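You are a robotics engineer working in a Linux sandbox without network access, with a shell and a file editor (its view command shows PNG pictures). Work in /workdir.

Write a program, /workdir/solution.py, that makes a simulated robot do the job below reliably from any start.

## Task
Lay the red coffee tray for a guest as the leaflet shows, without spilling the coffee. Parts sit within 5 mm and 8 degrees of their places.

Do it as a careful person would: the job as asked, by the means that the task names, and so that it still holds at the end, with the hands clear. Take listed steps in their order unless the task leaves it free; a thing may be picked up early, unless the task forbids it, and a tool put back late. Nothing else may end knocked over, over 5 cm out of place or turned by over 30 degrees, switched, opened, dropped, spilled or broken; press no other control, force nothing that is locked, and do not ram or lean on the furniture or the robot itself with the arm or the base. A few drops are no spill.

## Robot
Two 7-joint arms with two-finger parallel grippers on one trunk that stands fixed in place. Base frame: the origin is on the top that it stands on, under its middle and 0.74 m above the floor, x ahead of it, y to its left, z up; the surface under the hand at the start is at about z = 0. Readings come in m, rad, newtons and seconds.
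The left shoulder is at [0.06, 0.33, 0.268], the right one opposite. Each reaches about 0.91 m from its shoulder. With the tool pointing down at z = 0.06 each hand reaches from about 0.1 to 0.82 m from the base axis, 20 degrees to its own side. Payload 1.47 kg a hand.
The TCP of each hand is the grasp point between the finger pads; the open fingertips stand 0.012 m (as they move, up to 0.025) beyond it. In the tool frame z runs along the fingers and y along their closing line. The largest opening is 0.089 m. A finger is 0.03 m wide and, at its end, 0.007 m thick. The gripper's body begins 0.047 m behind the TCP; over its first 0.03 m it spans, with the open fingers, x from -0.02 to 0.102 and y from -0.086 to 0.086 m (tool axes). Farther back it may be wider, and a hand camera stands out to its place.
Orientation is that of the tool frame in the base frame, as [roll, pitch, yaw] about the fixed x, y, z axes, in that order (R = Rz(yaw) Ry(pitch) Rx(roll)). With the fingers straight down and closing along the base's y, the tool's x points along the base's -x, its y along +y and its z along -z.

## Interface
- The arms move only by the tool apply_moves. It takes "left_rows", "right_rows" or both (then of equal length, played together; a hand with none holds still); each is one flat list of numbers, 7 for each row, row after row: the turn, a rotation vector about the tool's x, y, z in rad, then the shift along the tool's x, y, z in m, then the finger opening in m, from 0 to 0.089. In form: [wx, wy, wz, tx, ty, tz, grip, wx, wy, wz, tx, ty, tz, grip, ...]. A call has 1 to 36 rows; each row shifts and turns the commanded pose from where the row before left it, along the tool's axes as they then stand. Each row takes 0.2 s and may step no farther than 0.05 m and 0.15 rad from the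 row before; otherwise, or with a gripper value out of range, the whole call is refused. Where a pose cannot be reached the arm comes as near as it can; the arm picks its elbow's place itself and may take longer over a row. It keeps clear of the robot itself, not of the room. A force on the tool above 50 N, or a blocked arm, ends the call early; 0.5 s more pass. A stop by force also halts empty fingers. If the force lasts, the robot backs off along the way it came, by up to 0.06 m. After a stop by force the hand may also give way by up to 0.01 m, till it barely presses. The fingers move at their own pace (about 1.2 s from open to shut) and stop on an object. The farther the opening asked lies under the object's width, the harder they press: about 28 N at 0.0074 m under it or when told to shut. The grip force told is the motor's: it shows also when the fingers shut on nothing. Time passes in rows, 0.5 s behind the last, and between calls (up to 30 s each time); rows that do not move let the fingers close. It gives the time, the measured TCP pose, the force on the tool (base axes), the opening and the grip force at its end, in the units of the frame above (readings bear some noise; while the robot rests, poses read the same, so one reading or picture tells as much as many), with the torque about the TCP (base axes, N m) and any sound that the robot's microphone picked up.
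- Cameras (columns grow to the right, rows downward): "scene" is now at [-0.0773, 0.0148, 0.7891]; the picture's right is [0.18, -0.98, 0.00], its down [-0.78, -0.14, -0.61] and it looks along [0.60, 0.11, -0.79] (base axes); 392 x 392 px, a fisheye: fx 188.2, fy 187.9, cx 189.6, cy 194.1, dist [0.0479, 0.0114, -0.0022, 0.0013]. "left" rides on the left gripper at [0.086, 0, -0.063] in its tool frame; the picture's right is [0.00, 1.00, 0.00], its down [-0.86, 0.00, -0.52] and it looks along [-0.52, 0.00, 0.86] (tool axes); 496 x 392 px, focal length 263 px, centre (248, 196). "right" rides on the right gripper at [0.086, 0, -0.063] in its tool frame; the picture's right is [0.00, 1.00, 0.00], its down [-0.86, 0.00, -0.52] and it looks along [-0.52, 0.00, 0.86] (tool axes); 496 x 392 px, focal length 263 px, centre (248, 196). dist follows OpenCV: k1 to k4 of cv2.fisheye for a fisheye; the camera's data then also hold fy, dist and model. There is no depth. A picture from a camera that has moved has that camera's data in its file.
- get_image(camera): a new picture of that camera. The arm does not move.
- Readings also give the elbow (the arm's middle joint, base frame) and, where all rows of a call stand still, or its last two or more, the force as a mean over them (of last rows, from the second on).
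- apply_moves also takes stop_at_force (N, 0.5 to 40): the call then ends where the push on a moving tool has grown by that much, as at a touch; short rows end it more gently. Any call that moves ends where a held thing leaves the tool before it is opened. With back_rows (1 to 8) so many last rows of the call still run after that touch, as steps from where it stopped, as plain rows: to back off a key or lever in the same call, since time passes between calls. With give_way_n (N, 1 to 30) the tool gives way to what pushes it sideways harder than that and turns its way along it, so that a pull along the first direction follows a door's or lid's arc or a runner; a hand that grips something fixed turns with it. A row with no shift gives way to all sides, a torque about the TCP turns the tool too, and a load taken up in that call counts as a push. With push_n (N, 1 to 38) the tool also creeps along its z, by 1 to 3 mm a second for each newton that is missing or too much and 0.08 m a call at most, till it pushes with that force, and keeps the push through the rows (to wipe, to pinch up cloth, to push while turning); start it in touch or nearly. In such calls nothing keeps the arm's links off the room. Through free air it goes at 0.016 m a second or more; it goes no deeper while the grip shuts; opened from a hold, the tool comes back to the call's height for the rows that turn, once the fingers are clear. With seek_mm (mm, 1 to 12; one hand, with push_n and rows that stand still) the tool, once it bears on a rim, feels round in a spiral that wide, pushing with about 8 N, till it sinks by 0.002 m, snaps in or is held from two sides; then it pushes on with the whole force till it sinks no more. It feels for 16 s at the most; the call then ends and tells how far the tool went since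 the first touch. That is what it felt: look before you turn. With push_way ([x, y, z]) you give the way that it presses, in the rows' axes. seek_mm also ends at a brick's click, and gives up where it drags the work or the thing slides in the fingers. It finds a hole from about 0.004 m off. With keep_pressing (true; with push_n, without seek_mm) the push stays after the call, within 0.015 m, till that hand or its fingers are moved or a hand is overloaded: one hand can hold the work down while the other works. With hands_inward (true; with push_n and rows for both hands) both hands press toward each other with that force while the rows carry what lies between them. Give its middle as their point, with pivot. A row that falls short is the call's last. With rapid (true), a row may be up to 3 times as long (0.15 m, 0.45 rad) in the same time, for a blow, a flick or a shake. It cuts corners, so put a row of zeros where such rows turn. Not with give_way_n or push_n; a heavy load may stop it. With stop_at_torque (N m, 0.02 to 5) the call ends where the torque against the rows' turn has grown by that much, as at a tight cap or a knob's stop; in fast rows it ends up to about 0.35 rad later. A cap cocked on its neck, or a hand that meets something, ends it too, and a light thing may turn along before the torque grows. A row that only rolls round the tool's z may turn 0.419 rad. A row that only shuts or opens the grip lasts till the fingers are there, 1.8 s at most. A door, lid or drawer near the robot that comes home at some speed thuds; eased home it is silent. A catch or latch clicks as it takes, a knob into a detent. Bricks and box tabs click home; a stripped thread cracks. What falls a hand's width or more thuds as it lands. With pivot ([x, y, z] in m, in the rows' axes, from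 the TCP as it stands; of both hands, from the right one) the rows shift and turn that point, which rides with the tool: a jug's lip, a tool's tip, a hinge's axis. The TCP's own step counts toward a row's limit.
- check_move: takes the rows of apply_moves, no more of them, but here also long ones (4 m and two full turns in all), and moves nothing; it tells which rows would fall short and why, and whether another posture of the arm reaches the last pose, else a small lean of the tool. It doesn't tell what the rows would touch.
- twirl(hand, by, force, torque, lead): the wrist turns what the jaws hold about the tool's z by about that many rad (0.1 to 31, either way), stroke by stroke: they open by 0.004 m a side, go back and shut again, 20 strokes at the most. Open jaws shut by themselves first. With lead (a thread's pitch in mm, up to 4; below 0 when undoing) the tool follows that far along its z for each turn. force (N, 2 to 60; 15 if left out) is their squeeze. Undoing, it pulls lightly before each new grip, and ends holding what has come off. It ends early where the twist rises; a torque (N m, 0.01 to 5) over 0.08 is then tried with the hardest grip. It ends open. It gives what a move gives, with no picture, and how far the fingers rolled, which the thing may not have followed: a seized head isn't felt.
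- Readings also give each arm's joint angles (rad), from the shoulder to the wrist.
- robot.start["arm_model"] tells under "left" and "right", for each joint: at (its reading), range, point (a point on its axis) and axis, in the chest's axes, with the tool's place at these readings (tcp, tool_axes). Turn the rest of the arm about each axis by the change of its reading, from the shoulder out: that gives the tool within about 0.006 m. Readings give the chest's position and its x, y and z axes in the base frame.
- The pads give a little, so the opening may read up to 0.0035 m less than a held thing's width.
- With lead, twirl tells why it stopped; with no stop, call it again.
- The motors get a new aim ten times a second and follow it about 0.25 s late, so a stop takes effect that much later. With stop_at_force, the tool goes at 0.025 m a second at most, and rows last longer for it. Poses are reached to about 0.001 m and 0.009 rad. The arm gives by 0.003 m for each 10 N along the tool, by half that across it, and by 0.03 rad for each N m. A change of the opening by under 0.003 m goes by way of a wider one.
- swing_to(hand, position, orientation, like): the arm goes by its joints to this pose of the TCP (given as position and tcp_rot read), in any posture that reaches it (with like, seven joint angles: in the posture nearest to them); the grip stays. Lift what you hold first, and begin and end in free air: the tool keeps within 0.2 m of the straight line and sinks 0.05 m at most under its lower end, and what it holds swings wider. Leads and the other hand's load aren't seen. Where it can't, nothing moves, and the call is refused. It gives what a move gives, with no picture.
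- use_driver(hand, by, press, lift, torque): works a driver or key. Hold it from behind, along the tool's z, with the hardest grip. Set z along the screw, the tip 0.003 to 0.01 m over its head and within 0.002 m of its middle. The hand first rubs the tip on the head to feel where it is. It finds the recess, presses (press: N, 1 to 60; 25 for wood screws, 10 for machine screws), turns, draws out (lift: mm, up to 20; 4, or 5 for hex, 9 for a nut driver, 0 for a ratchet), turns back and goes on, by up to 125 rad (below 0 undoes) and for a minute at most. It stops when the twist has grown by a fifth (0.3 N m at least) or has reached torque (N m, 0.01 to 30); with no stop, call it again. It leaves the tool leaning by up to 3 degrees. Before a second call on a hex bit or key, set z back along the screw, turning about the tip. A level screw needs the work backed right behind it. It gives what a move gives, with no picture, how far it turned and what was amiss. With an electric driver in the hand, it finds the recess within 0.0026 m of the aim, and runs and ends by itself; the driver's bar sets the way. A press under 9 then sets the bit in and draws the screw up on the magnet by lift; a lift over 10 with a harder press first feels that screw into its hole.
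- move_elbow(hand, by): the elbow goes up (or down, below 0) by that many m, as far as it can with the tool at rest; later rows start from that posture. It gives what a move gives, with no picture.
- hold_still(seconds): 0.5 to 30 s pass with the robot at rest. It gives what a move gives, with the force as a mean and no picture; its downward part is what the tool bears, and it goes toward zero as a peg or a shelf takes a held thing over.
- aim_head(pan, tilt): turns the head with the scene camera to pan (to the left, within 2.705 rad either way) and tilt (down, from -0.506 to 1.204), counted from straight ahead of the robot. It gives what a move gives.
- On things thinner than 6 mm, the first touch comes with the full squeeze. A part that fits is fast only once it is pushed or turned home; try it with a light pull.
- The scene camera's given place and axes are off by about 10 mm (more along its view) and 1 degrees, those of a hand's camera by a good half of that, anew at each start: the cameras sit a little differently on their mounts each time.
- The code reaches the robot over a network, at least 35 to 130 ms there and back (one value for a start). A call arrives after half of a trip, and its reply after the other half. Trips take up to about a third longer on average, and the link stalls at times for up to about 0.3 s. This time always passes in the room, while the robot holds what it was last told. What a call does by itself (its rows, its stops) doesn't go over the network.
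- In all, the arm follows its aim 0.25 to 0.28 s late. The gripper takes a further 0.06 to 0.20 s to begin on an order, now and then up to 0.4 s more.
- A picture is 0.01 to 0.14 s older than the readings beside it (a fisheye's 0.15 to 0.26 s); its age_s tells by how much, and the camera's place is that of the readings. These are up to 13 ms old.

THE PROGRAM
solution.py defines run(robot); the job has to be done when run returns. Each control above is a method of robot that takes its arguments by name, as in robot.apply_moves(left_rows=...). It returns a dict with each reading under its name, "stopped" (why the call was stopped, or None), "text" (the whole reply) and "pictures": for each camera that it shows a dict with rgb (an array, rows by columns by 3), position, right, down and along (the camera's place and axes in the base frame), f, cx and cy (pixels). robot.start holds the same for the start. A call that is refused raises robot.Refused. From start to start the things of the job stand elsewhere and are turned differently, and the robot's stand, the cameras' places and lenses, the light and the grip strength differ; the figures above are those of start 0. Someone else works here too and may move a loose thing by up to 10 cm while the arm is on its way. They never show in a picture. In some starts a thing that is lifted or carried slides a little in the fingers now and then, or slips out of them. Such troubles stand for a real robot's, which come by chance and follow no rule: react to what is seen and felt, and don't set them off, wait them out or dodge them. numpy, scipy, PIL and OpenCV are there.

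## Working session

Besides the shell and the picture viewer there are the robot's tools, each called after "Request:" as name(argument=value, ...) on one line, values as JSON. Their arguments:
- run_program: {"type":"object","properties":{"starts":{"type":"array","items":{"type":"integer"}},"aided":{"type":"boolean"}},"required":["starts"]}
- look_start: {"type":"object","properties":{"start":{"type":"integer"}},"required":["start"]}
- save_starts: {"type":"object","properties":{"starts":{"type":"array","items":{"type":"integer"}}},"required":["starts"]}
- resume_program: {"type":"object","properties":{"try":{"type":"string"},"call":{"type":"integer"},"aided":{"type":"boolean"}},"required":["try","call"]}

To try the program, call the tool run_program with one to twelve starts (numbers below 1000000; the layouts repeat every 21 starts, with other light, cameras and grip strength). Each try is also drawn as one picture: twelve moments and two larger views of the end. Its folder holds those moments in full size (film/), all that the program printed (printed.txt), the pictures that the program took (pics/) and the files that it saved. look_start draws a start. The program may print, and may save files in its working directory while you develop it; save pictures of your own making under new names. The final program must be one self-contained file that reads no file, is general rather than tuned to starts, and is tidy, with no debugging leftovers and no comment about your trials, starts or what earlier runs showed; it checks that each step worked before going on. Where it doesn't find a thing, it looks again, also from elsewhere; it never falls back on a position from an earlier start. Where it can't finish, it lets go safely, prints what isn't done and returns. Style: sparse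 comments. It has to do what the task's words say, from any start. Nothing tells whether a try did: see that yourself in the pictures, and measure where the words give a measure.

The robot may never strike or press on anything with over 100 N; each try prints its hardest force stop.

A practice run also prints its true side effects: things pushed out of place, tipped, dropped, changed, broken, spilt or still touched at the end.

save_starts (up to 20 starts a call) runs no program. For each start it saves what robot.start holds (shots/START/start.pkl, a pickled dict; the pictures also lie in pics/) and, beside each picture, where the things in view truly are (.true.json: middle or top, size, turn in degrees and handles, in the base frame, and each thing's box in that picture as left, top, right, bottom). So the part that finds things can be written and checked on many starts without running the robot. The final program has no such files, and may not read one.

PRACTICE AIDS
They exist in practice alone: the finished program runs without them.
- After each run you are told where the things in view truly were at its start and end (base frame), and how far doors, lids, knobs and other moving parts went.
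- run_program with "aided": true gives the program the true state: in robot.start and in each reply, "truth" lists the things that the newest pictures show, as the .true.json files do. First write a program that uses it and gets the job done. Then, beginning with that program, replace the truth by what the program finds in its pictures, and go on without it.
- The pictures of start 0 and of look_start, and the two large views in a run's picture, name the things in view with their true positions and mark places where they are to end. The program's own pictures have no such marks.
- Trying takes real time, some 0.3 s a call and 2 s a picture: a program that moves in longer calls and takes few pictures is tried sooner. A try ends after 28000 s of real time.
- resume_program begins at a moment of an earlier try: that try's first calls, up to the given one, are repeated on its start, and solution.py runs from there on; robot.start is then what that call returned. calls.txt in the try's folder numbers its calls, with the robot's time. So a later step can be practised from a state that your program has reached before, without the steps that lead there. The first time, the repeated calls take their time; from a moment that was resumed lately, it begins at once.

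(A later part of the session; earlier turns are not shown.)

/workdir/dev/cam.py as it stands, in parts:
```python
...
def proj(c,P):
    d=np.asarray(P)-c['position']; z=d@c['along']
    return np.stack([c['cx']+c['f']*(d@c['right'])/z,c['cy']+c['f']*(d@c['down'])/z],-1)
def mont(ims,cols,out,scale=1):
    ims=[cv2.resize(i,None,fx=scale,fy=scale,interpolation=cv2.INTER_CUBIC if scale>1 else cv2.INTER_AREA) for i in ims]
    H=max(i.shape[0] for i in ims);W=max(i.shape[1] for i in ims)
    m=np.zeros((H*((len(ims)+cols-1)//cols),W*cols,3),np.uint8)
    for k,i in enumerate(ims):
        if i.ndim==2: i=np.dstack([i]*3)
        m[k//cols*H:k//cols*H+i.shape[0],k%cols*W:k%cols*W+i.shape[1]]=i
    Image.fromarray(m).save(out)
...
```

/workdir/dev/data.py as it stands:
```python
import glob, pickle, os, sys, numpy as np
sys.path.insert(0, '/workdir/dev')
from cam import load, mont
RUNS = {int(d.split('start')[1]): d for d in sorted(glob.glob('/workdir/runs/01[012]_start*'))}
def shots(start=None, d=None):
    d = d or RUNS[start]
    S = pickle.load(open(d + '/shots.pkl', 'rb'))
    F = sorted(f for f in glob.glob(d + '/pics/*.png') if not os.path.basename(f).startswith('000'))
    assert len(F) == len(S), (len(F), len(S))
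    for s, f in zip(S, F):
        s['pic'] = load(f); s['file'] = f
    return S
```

View /workdir/dev/v.png

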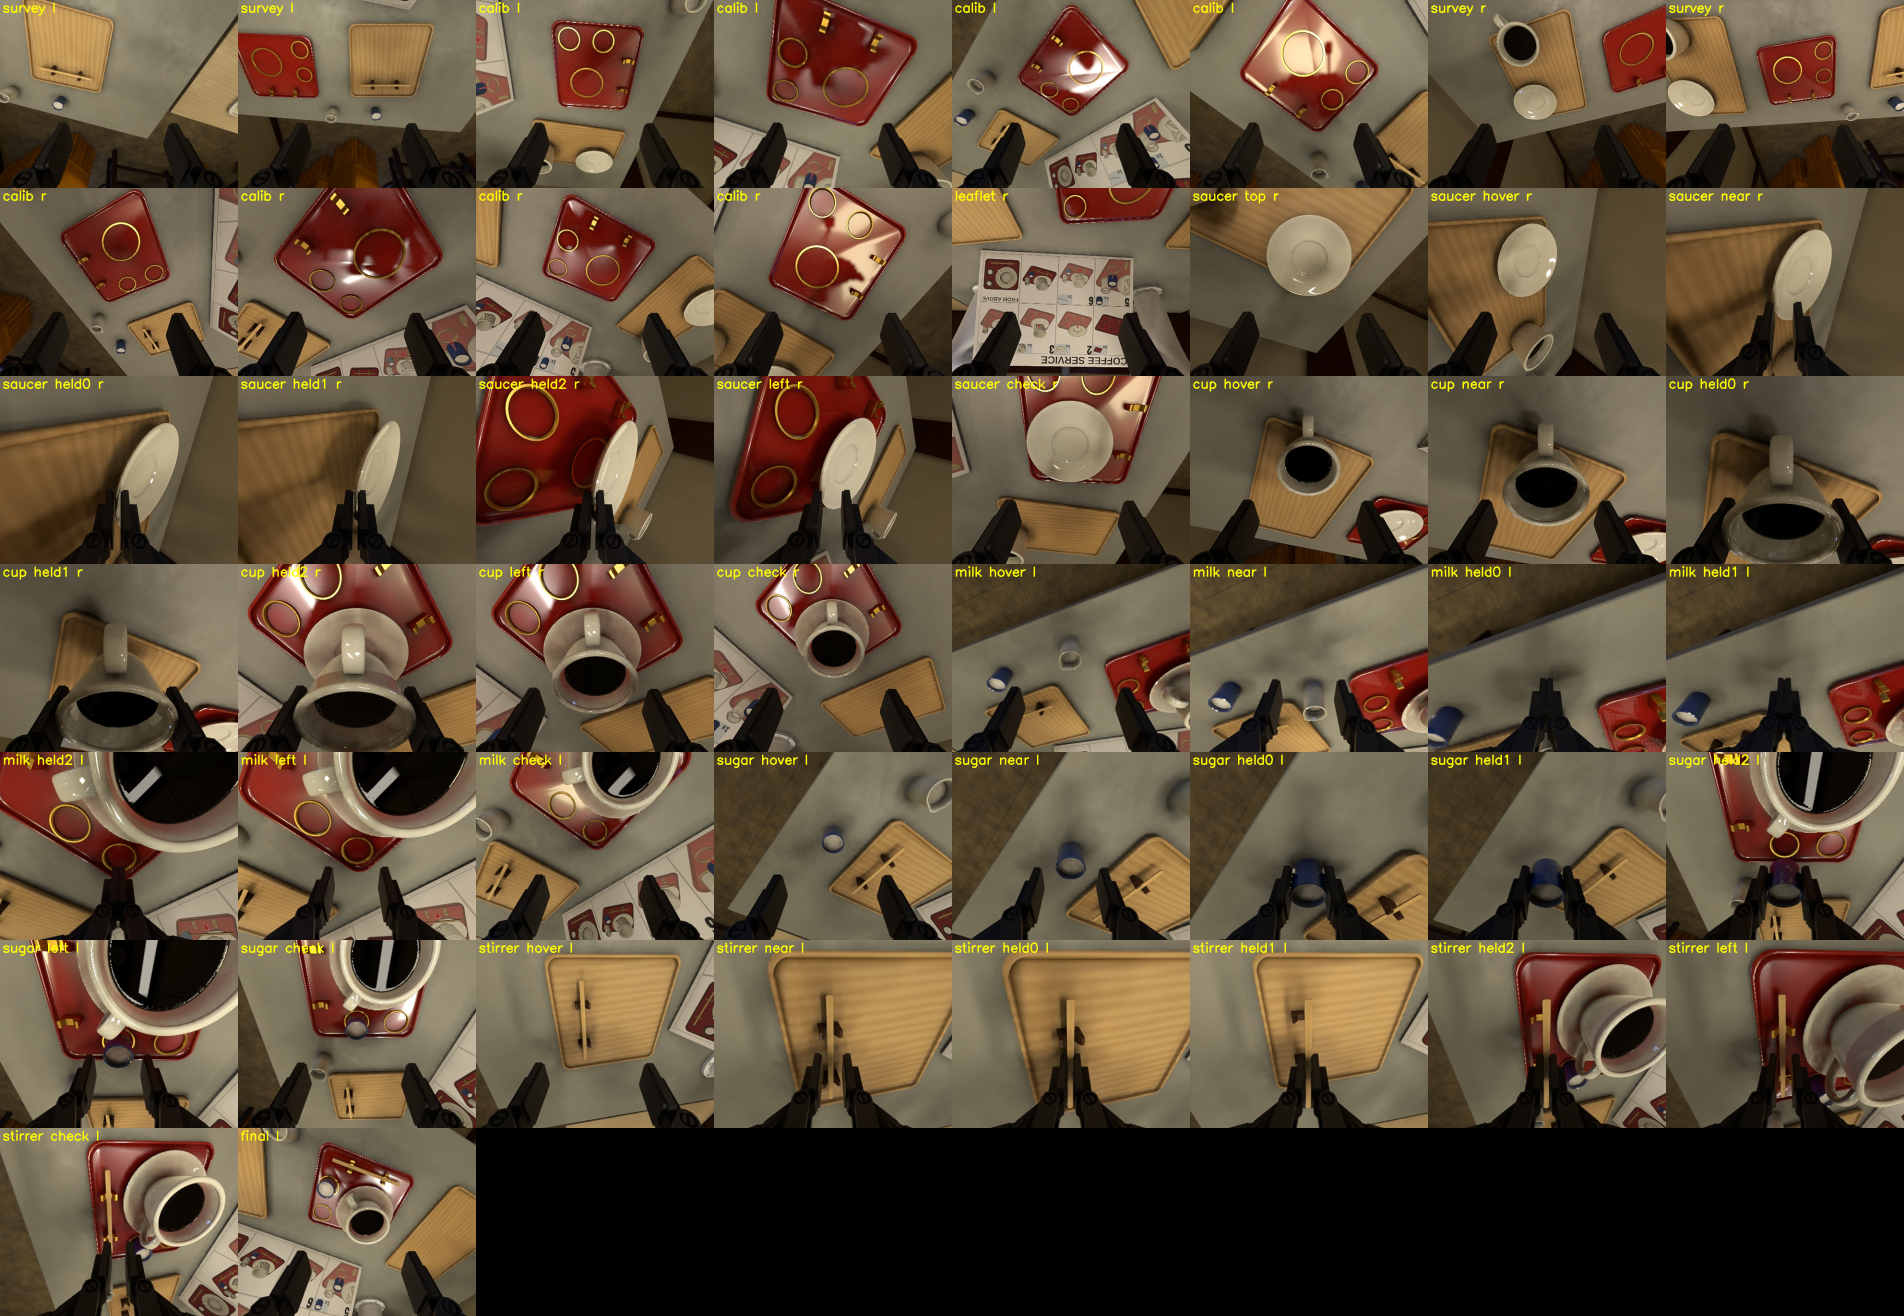

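```bash
cd /workdir; cat > /tmp/lf.py <<'EOF'
import sys; sys.path.insert(0,'dev')
from data import *
from cam import proj
import cv2
ims=[]
for st in range(20):
    S=shots(st); s=[s for s in S if s['tag']=='leaflet'][0]
    t=s['truth']['leaflet']; yaw=np.radians(t['yaw'])-np.pi/2; c=np.array(t['centre']); c[2]=0
    ex=np.array([np.cos(yaw),np.sin(yaw),0]); ey=np.array([-np.sin(yaw),np.cos(yaw),0])
    foot=c+0.0965*ex; up=-ex*0.5+np.array([0,0,0.866])
    U,V=np.meshgrid(np.arange(-0.22,0.22,0.0009),np.arange(0.19,-0.01,-0.0009))
    P=foot+U[...,None]*ey+V[...,None]*up
    uv=proj(s['pic'],P).astype(np.float32)
    im=cv2.remap(s['pic']['rgb'],uv[...,0]-.5,uv[...,1]-.5,cv2.INTER_CUBIC)
    cv2.putText(im,str(st),(5,25),0,0.9,(255,255,0),2); ims.append(im)
mont(ims,4,'dev/v.png',1)
EOF
python3 /tmp/lf.py
```

```text
(no output)
```

View /workdir/dev/v.png

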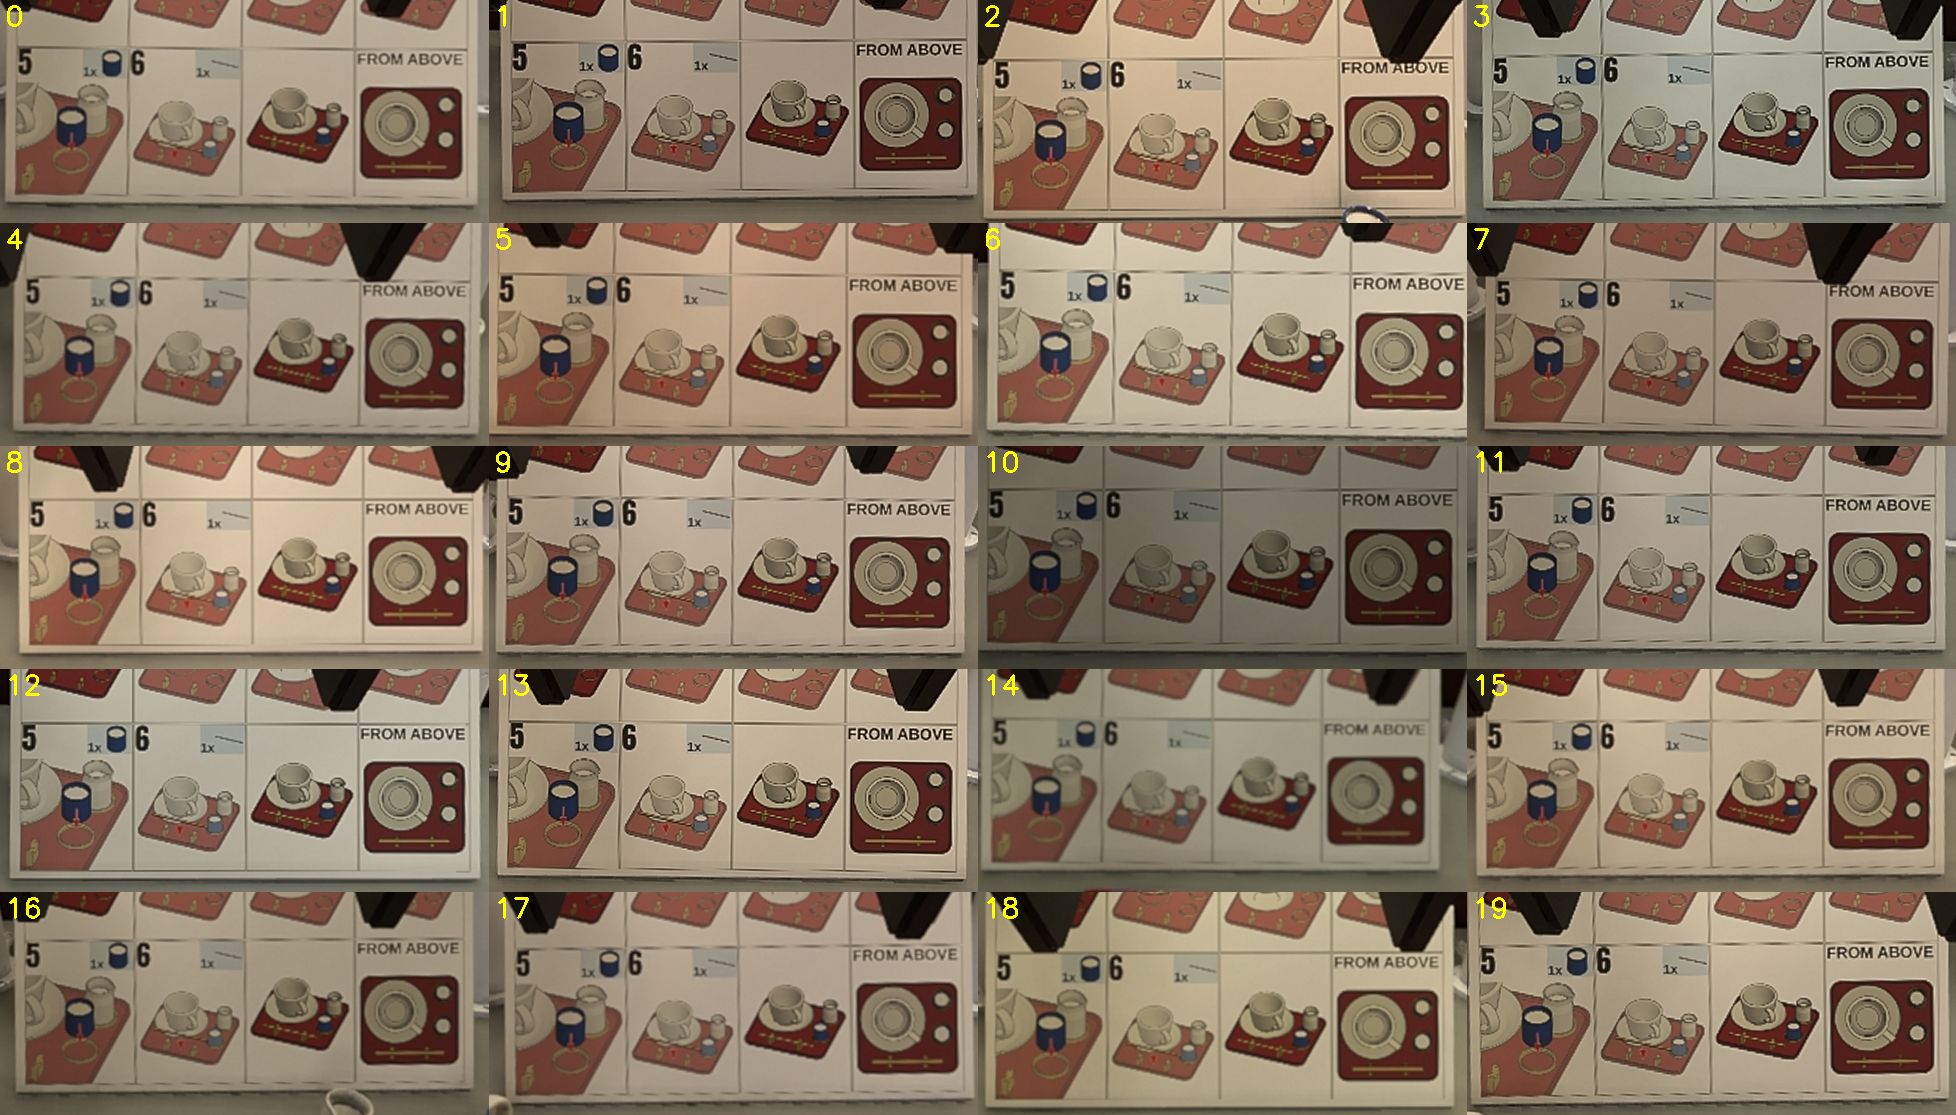

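```bash
cd /workdir; cat > /tmp/z.py <<'EOF'
import sys; sys.path.insert(0,'dev')
from data import *
from cam import proj
import cv2
ims=[]
for st,k in ((9,2),(9,3),(10,4),(14,9),(2,8),(5,5)):
    S=shots(st); s=S[k]
    uv=proj(s['pic'],np.array(s['truth']['tray']['centre'])).astype(int)
    im=cv2.getRectSubPix(s['pic']['rgb'],(320,290),(float(uv[0]),float(uv[1])))
    ims.append(im)
mont(ims,3,'dev/v.png',2)
EOF
python3 /tmp/z.py; cat runs/012_start9/pics/002_left.json
```

```text
{"position": [0.3194, 0.3012, 0.333], "right": [-0.3426, 0.9395, -0.0005], "down": [0.8055, 0.2939, 0.5145], "along": [0.4835, 0.1758, -0.8575], "f": 262.6, "cx": 248.0, "cy": 196.0, "age_s": 0.025}
```

View /workdir/dev/v.png

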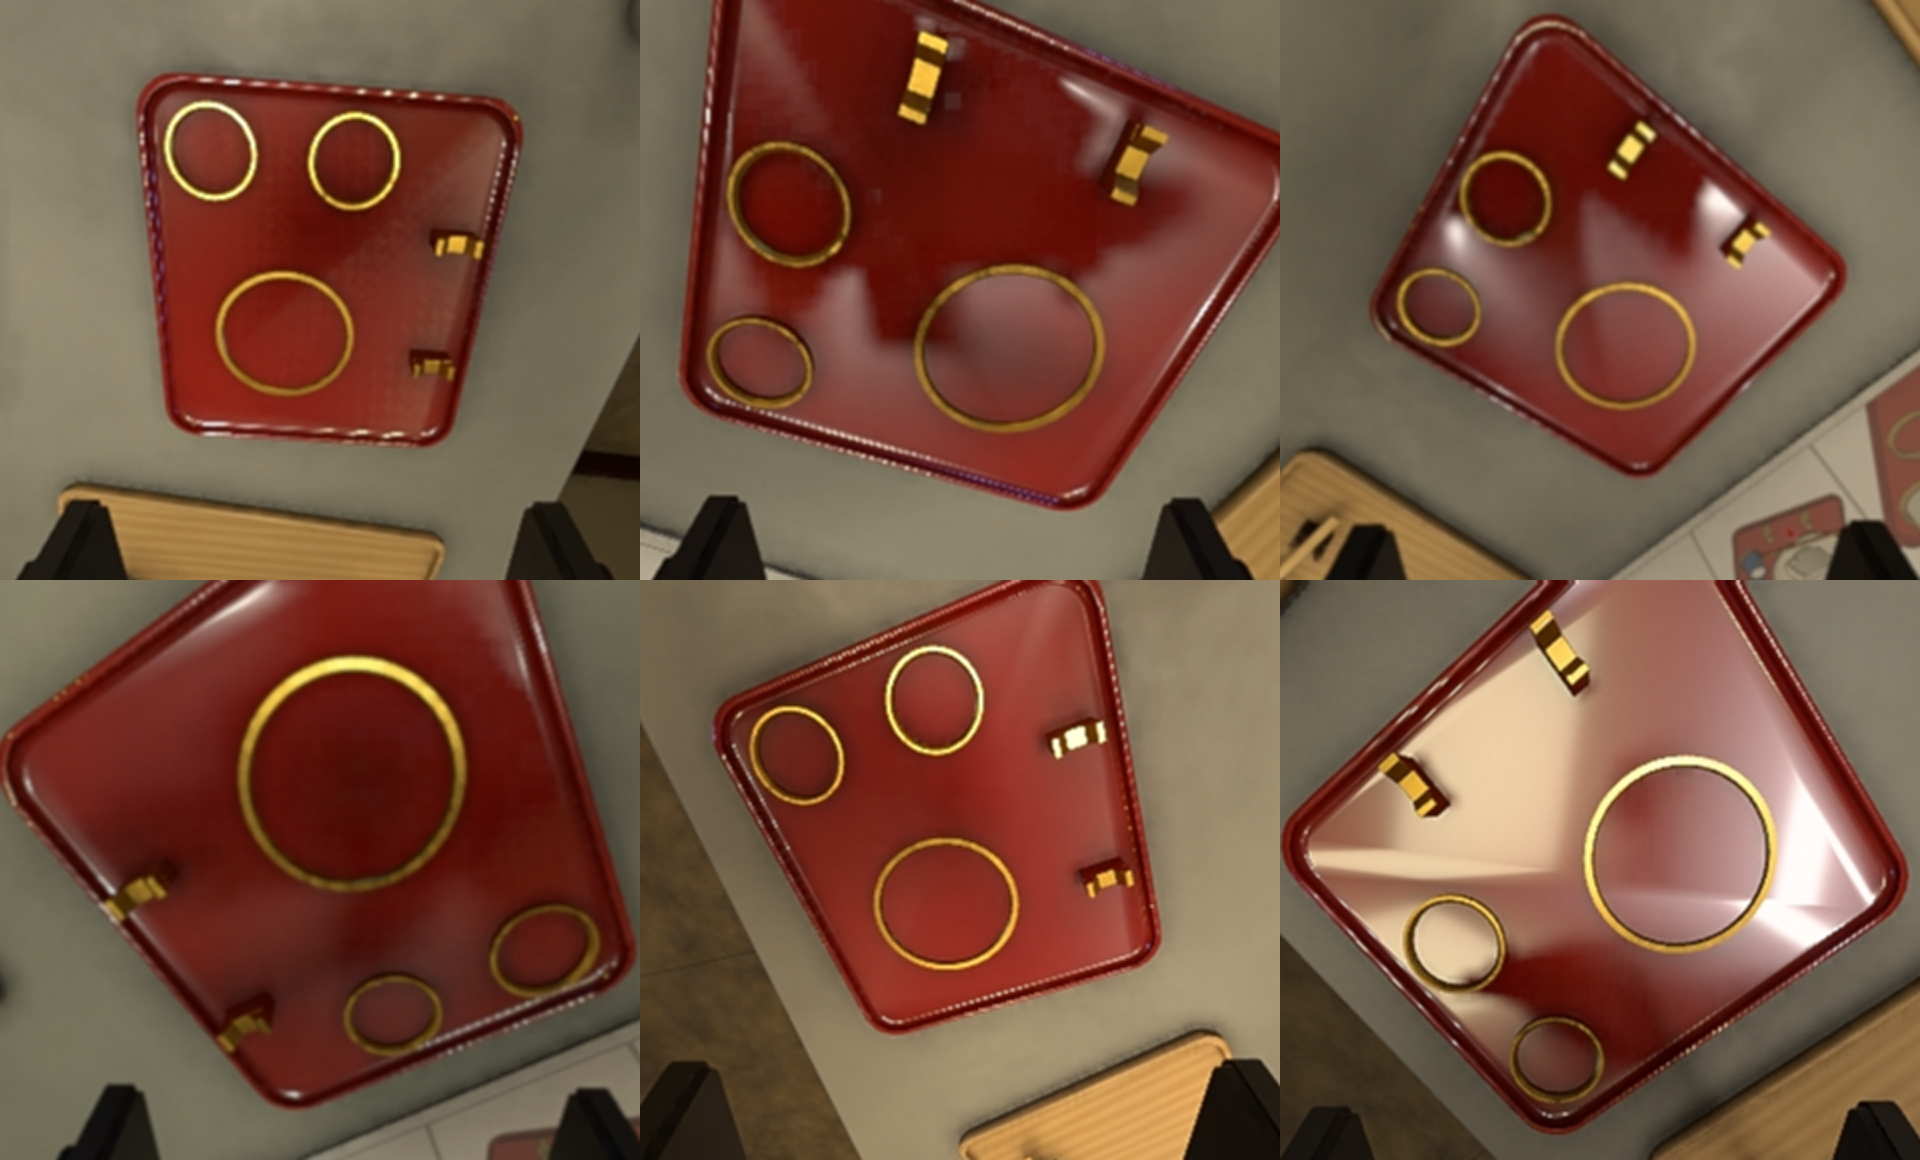

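```bash
cd /workdir; cat > /tmp/z.py <<'EOF'
import sys; sys.path.insert(0,'dev')
from data import *
from cam import proj
import cv2
ims=[]
for st in (1,3,5,10,14,16,19):
    S=shots(st)
    best=None
    for s in S:
        if s['tag']=='survey' and 'milk' in s['truth']:
            uv=proj(s['pic'],np.array(S[12]['truth']['milk']['centre']))
            d=np.hypot(uv[0]-248,(uv[1]-140)*1.5)
            if best is None or d<best[0]: best=(d,s,uv)
    L=[(best[1],best[2])]
    for tag in ('hover','near','held0','held2','left','check'):
        s=[s for s in S if s['tag']=='milk '+tag][0]
        L.append((s,proj(s['pic'],np.array(s['truth']['milk']['centre']))))
    for k,(s,uv) in enumerate(L):
        n=(70,100,130,170,170,130,100)[k]
        im=cv2.getRectSubPix(s['pic']['rgb'],(n,n),(float(uv[0]),float(uv[1]+n*0.1)))
        ims.append(cv2.resize(im,(260,260),interpolation=cv2.INTER_CUBIC))
mont(ims,7,'dev/v.png',1)
EOF
python3 /tmp/z.py
```

```text
(no output)
```

View /workdir/dev/v.png

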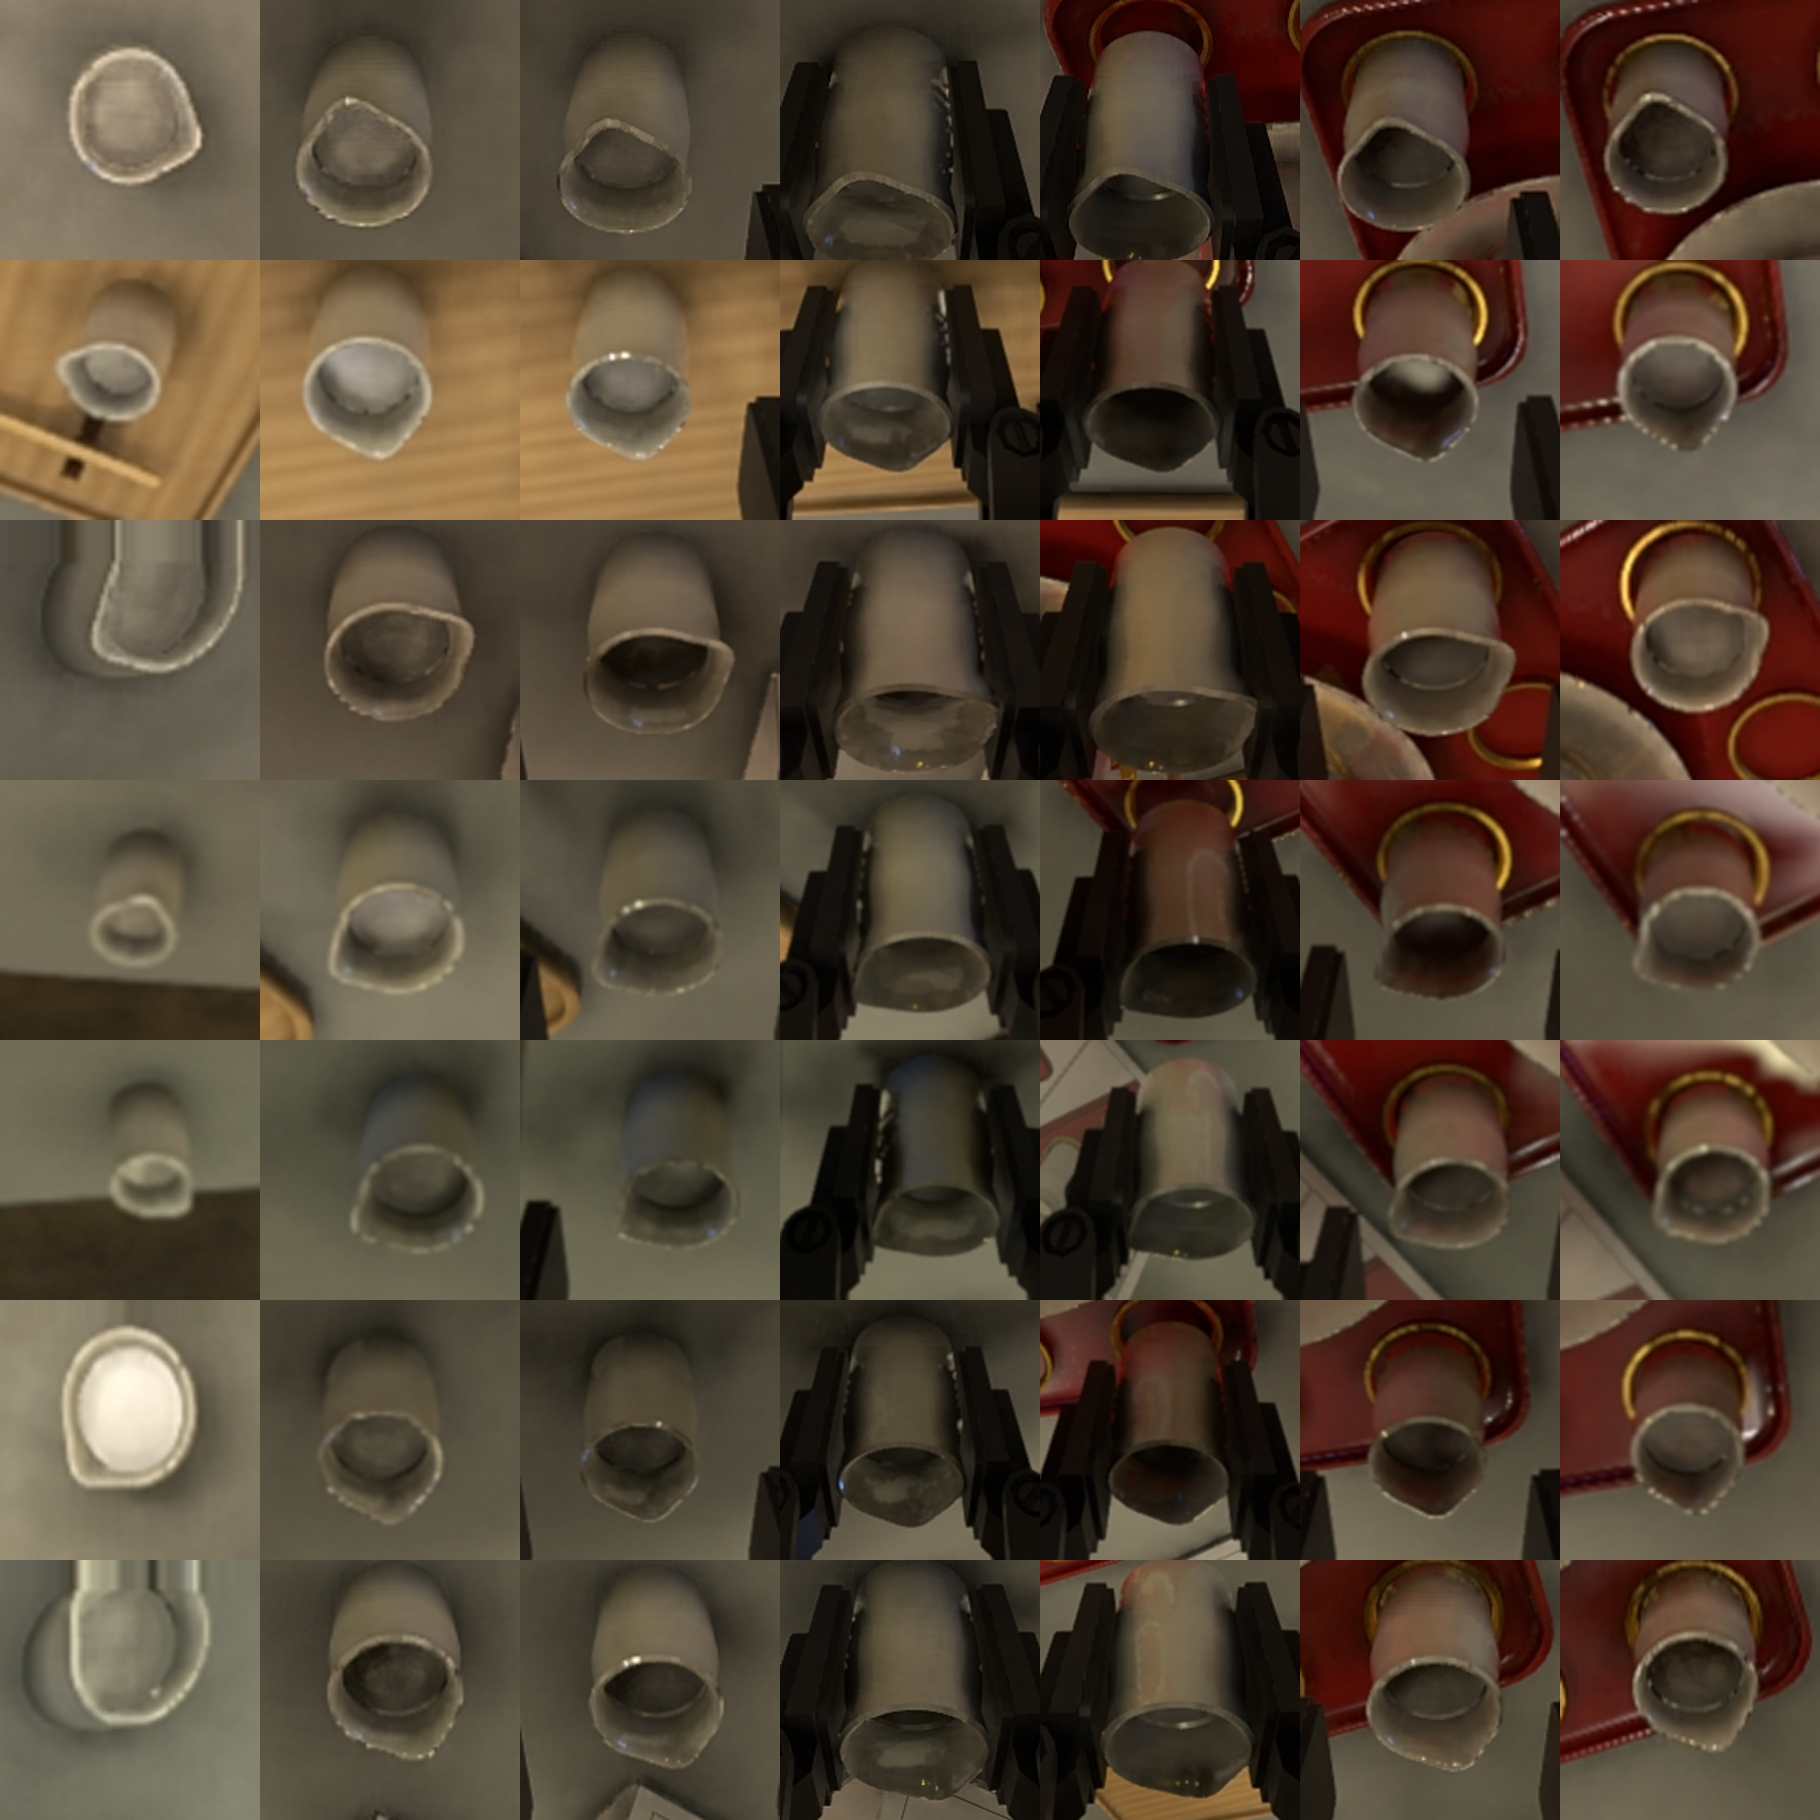

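```bash
cd /workdir; cat > /tmp/z.py <<'EOF'
import sys; sys.path.insert(0,'dev')
from data import *
from cam import proj
import cv2
ims=[]
for st in (1,10,14,16,18):
    S=shots(st)
    for name,tag,n,dy in (('cup','hover',220,0),('cup','near',280,20),('cup','held2',340,50),('cup','check',230,0),('saucer','top',220,0),('saucer','hover',220,0),('saucer','check',230,0)):
        s=[s for s in S if s['tag']==name+' '+tag][0]
        uv=proj(s['pic'],np.array(s['truth'][name]['centre']))
        im=cv2.getRectSubPix(s['pic']['rgb'],(n,n),(float(uv[0]),float(uv[1]+dy)))
        ims.append(cv2.resize(im,(280,280),interpolation=cv2.INTER_CUBIC))
mont(ims,7,'dev/v.png',1)
ims=[]
for st in (1,10,14,16):
    S=shots(st)
    for name,tag,n,dy in (('sugar','hover',100,0),('sugar','near',130,10),('sugar','held2',170,20),('sugar','check',130,0),('stirrer','hover',250,0),('stirrer','held2',330,-40),('stirrer','check',280,0)):
        s=[s for s in S if s['tag']==name+' '+tag][0]
        uv=proj(s['pic'],np.array(s['truth'][name]['centre']))
        im=cv2.getRectSubPix(s['pic']['rgb'],(n,n),(float(uv[0]),float(uv[1]+dy)))
        ims.append(cv2.resize(im,(280,280),interpolation=cv2.INTER_CUBIC))
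mont(ims,7,'dev/v2.png',1)
EOF
python3 /tmp/z.py
```

```text
(no output)
```

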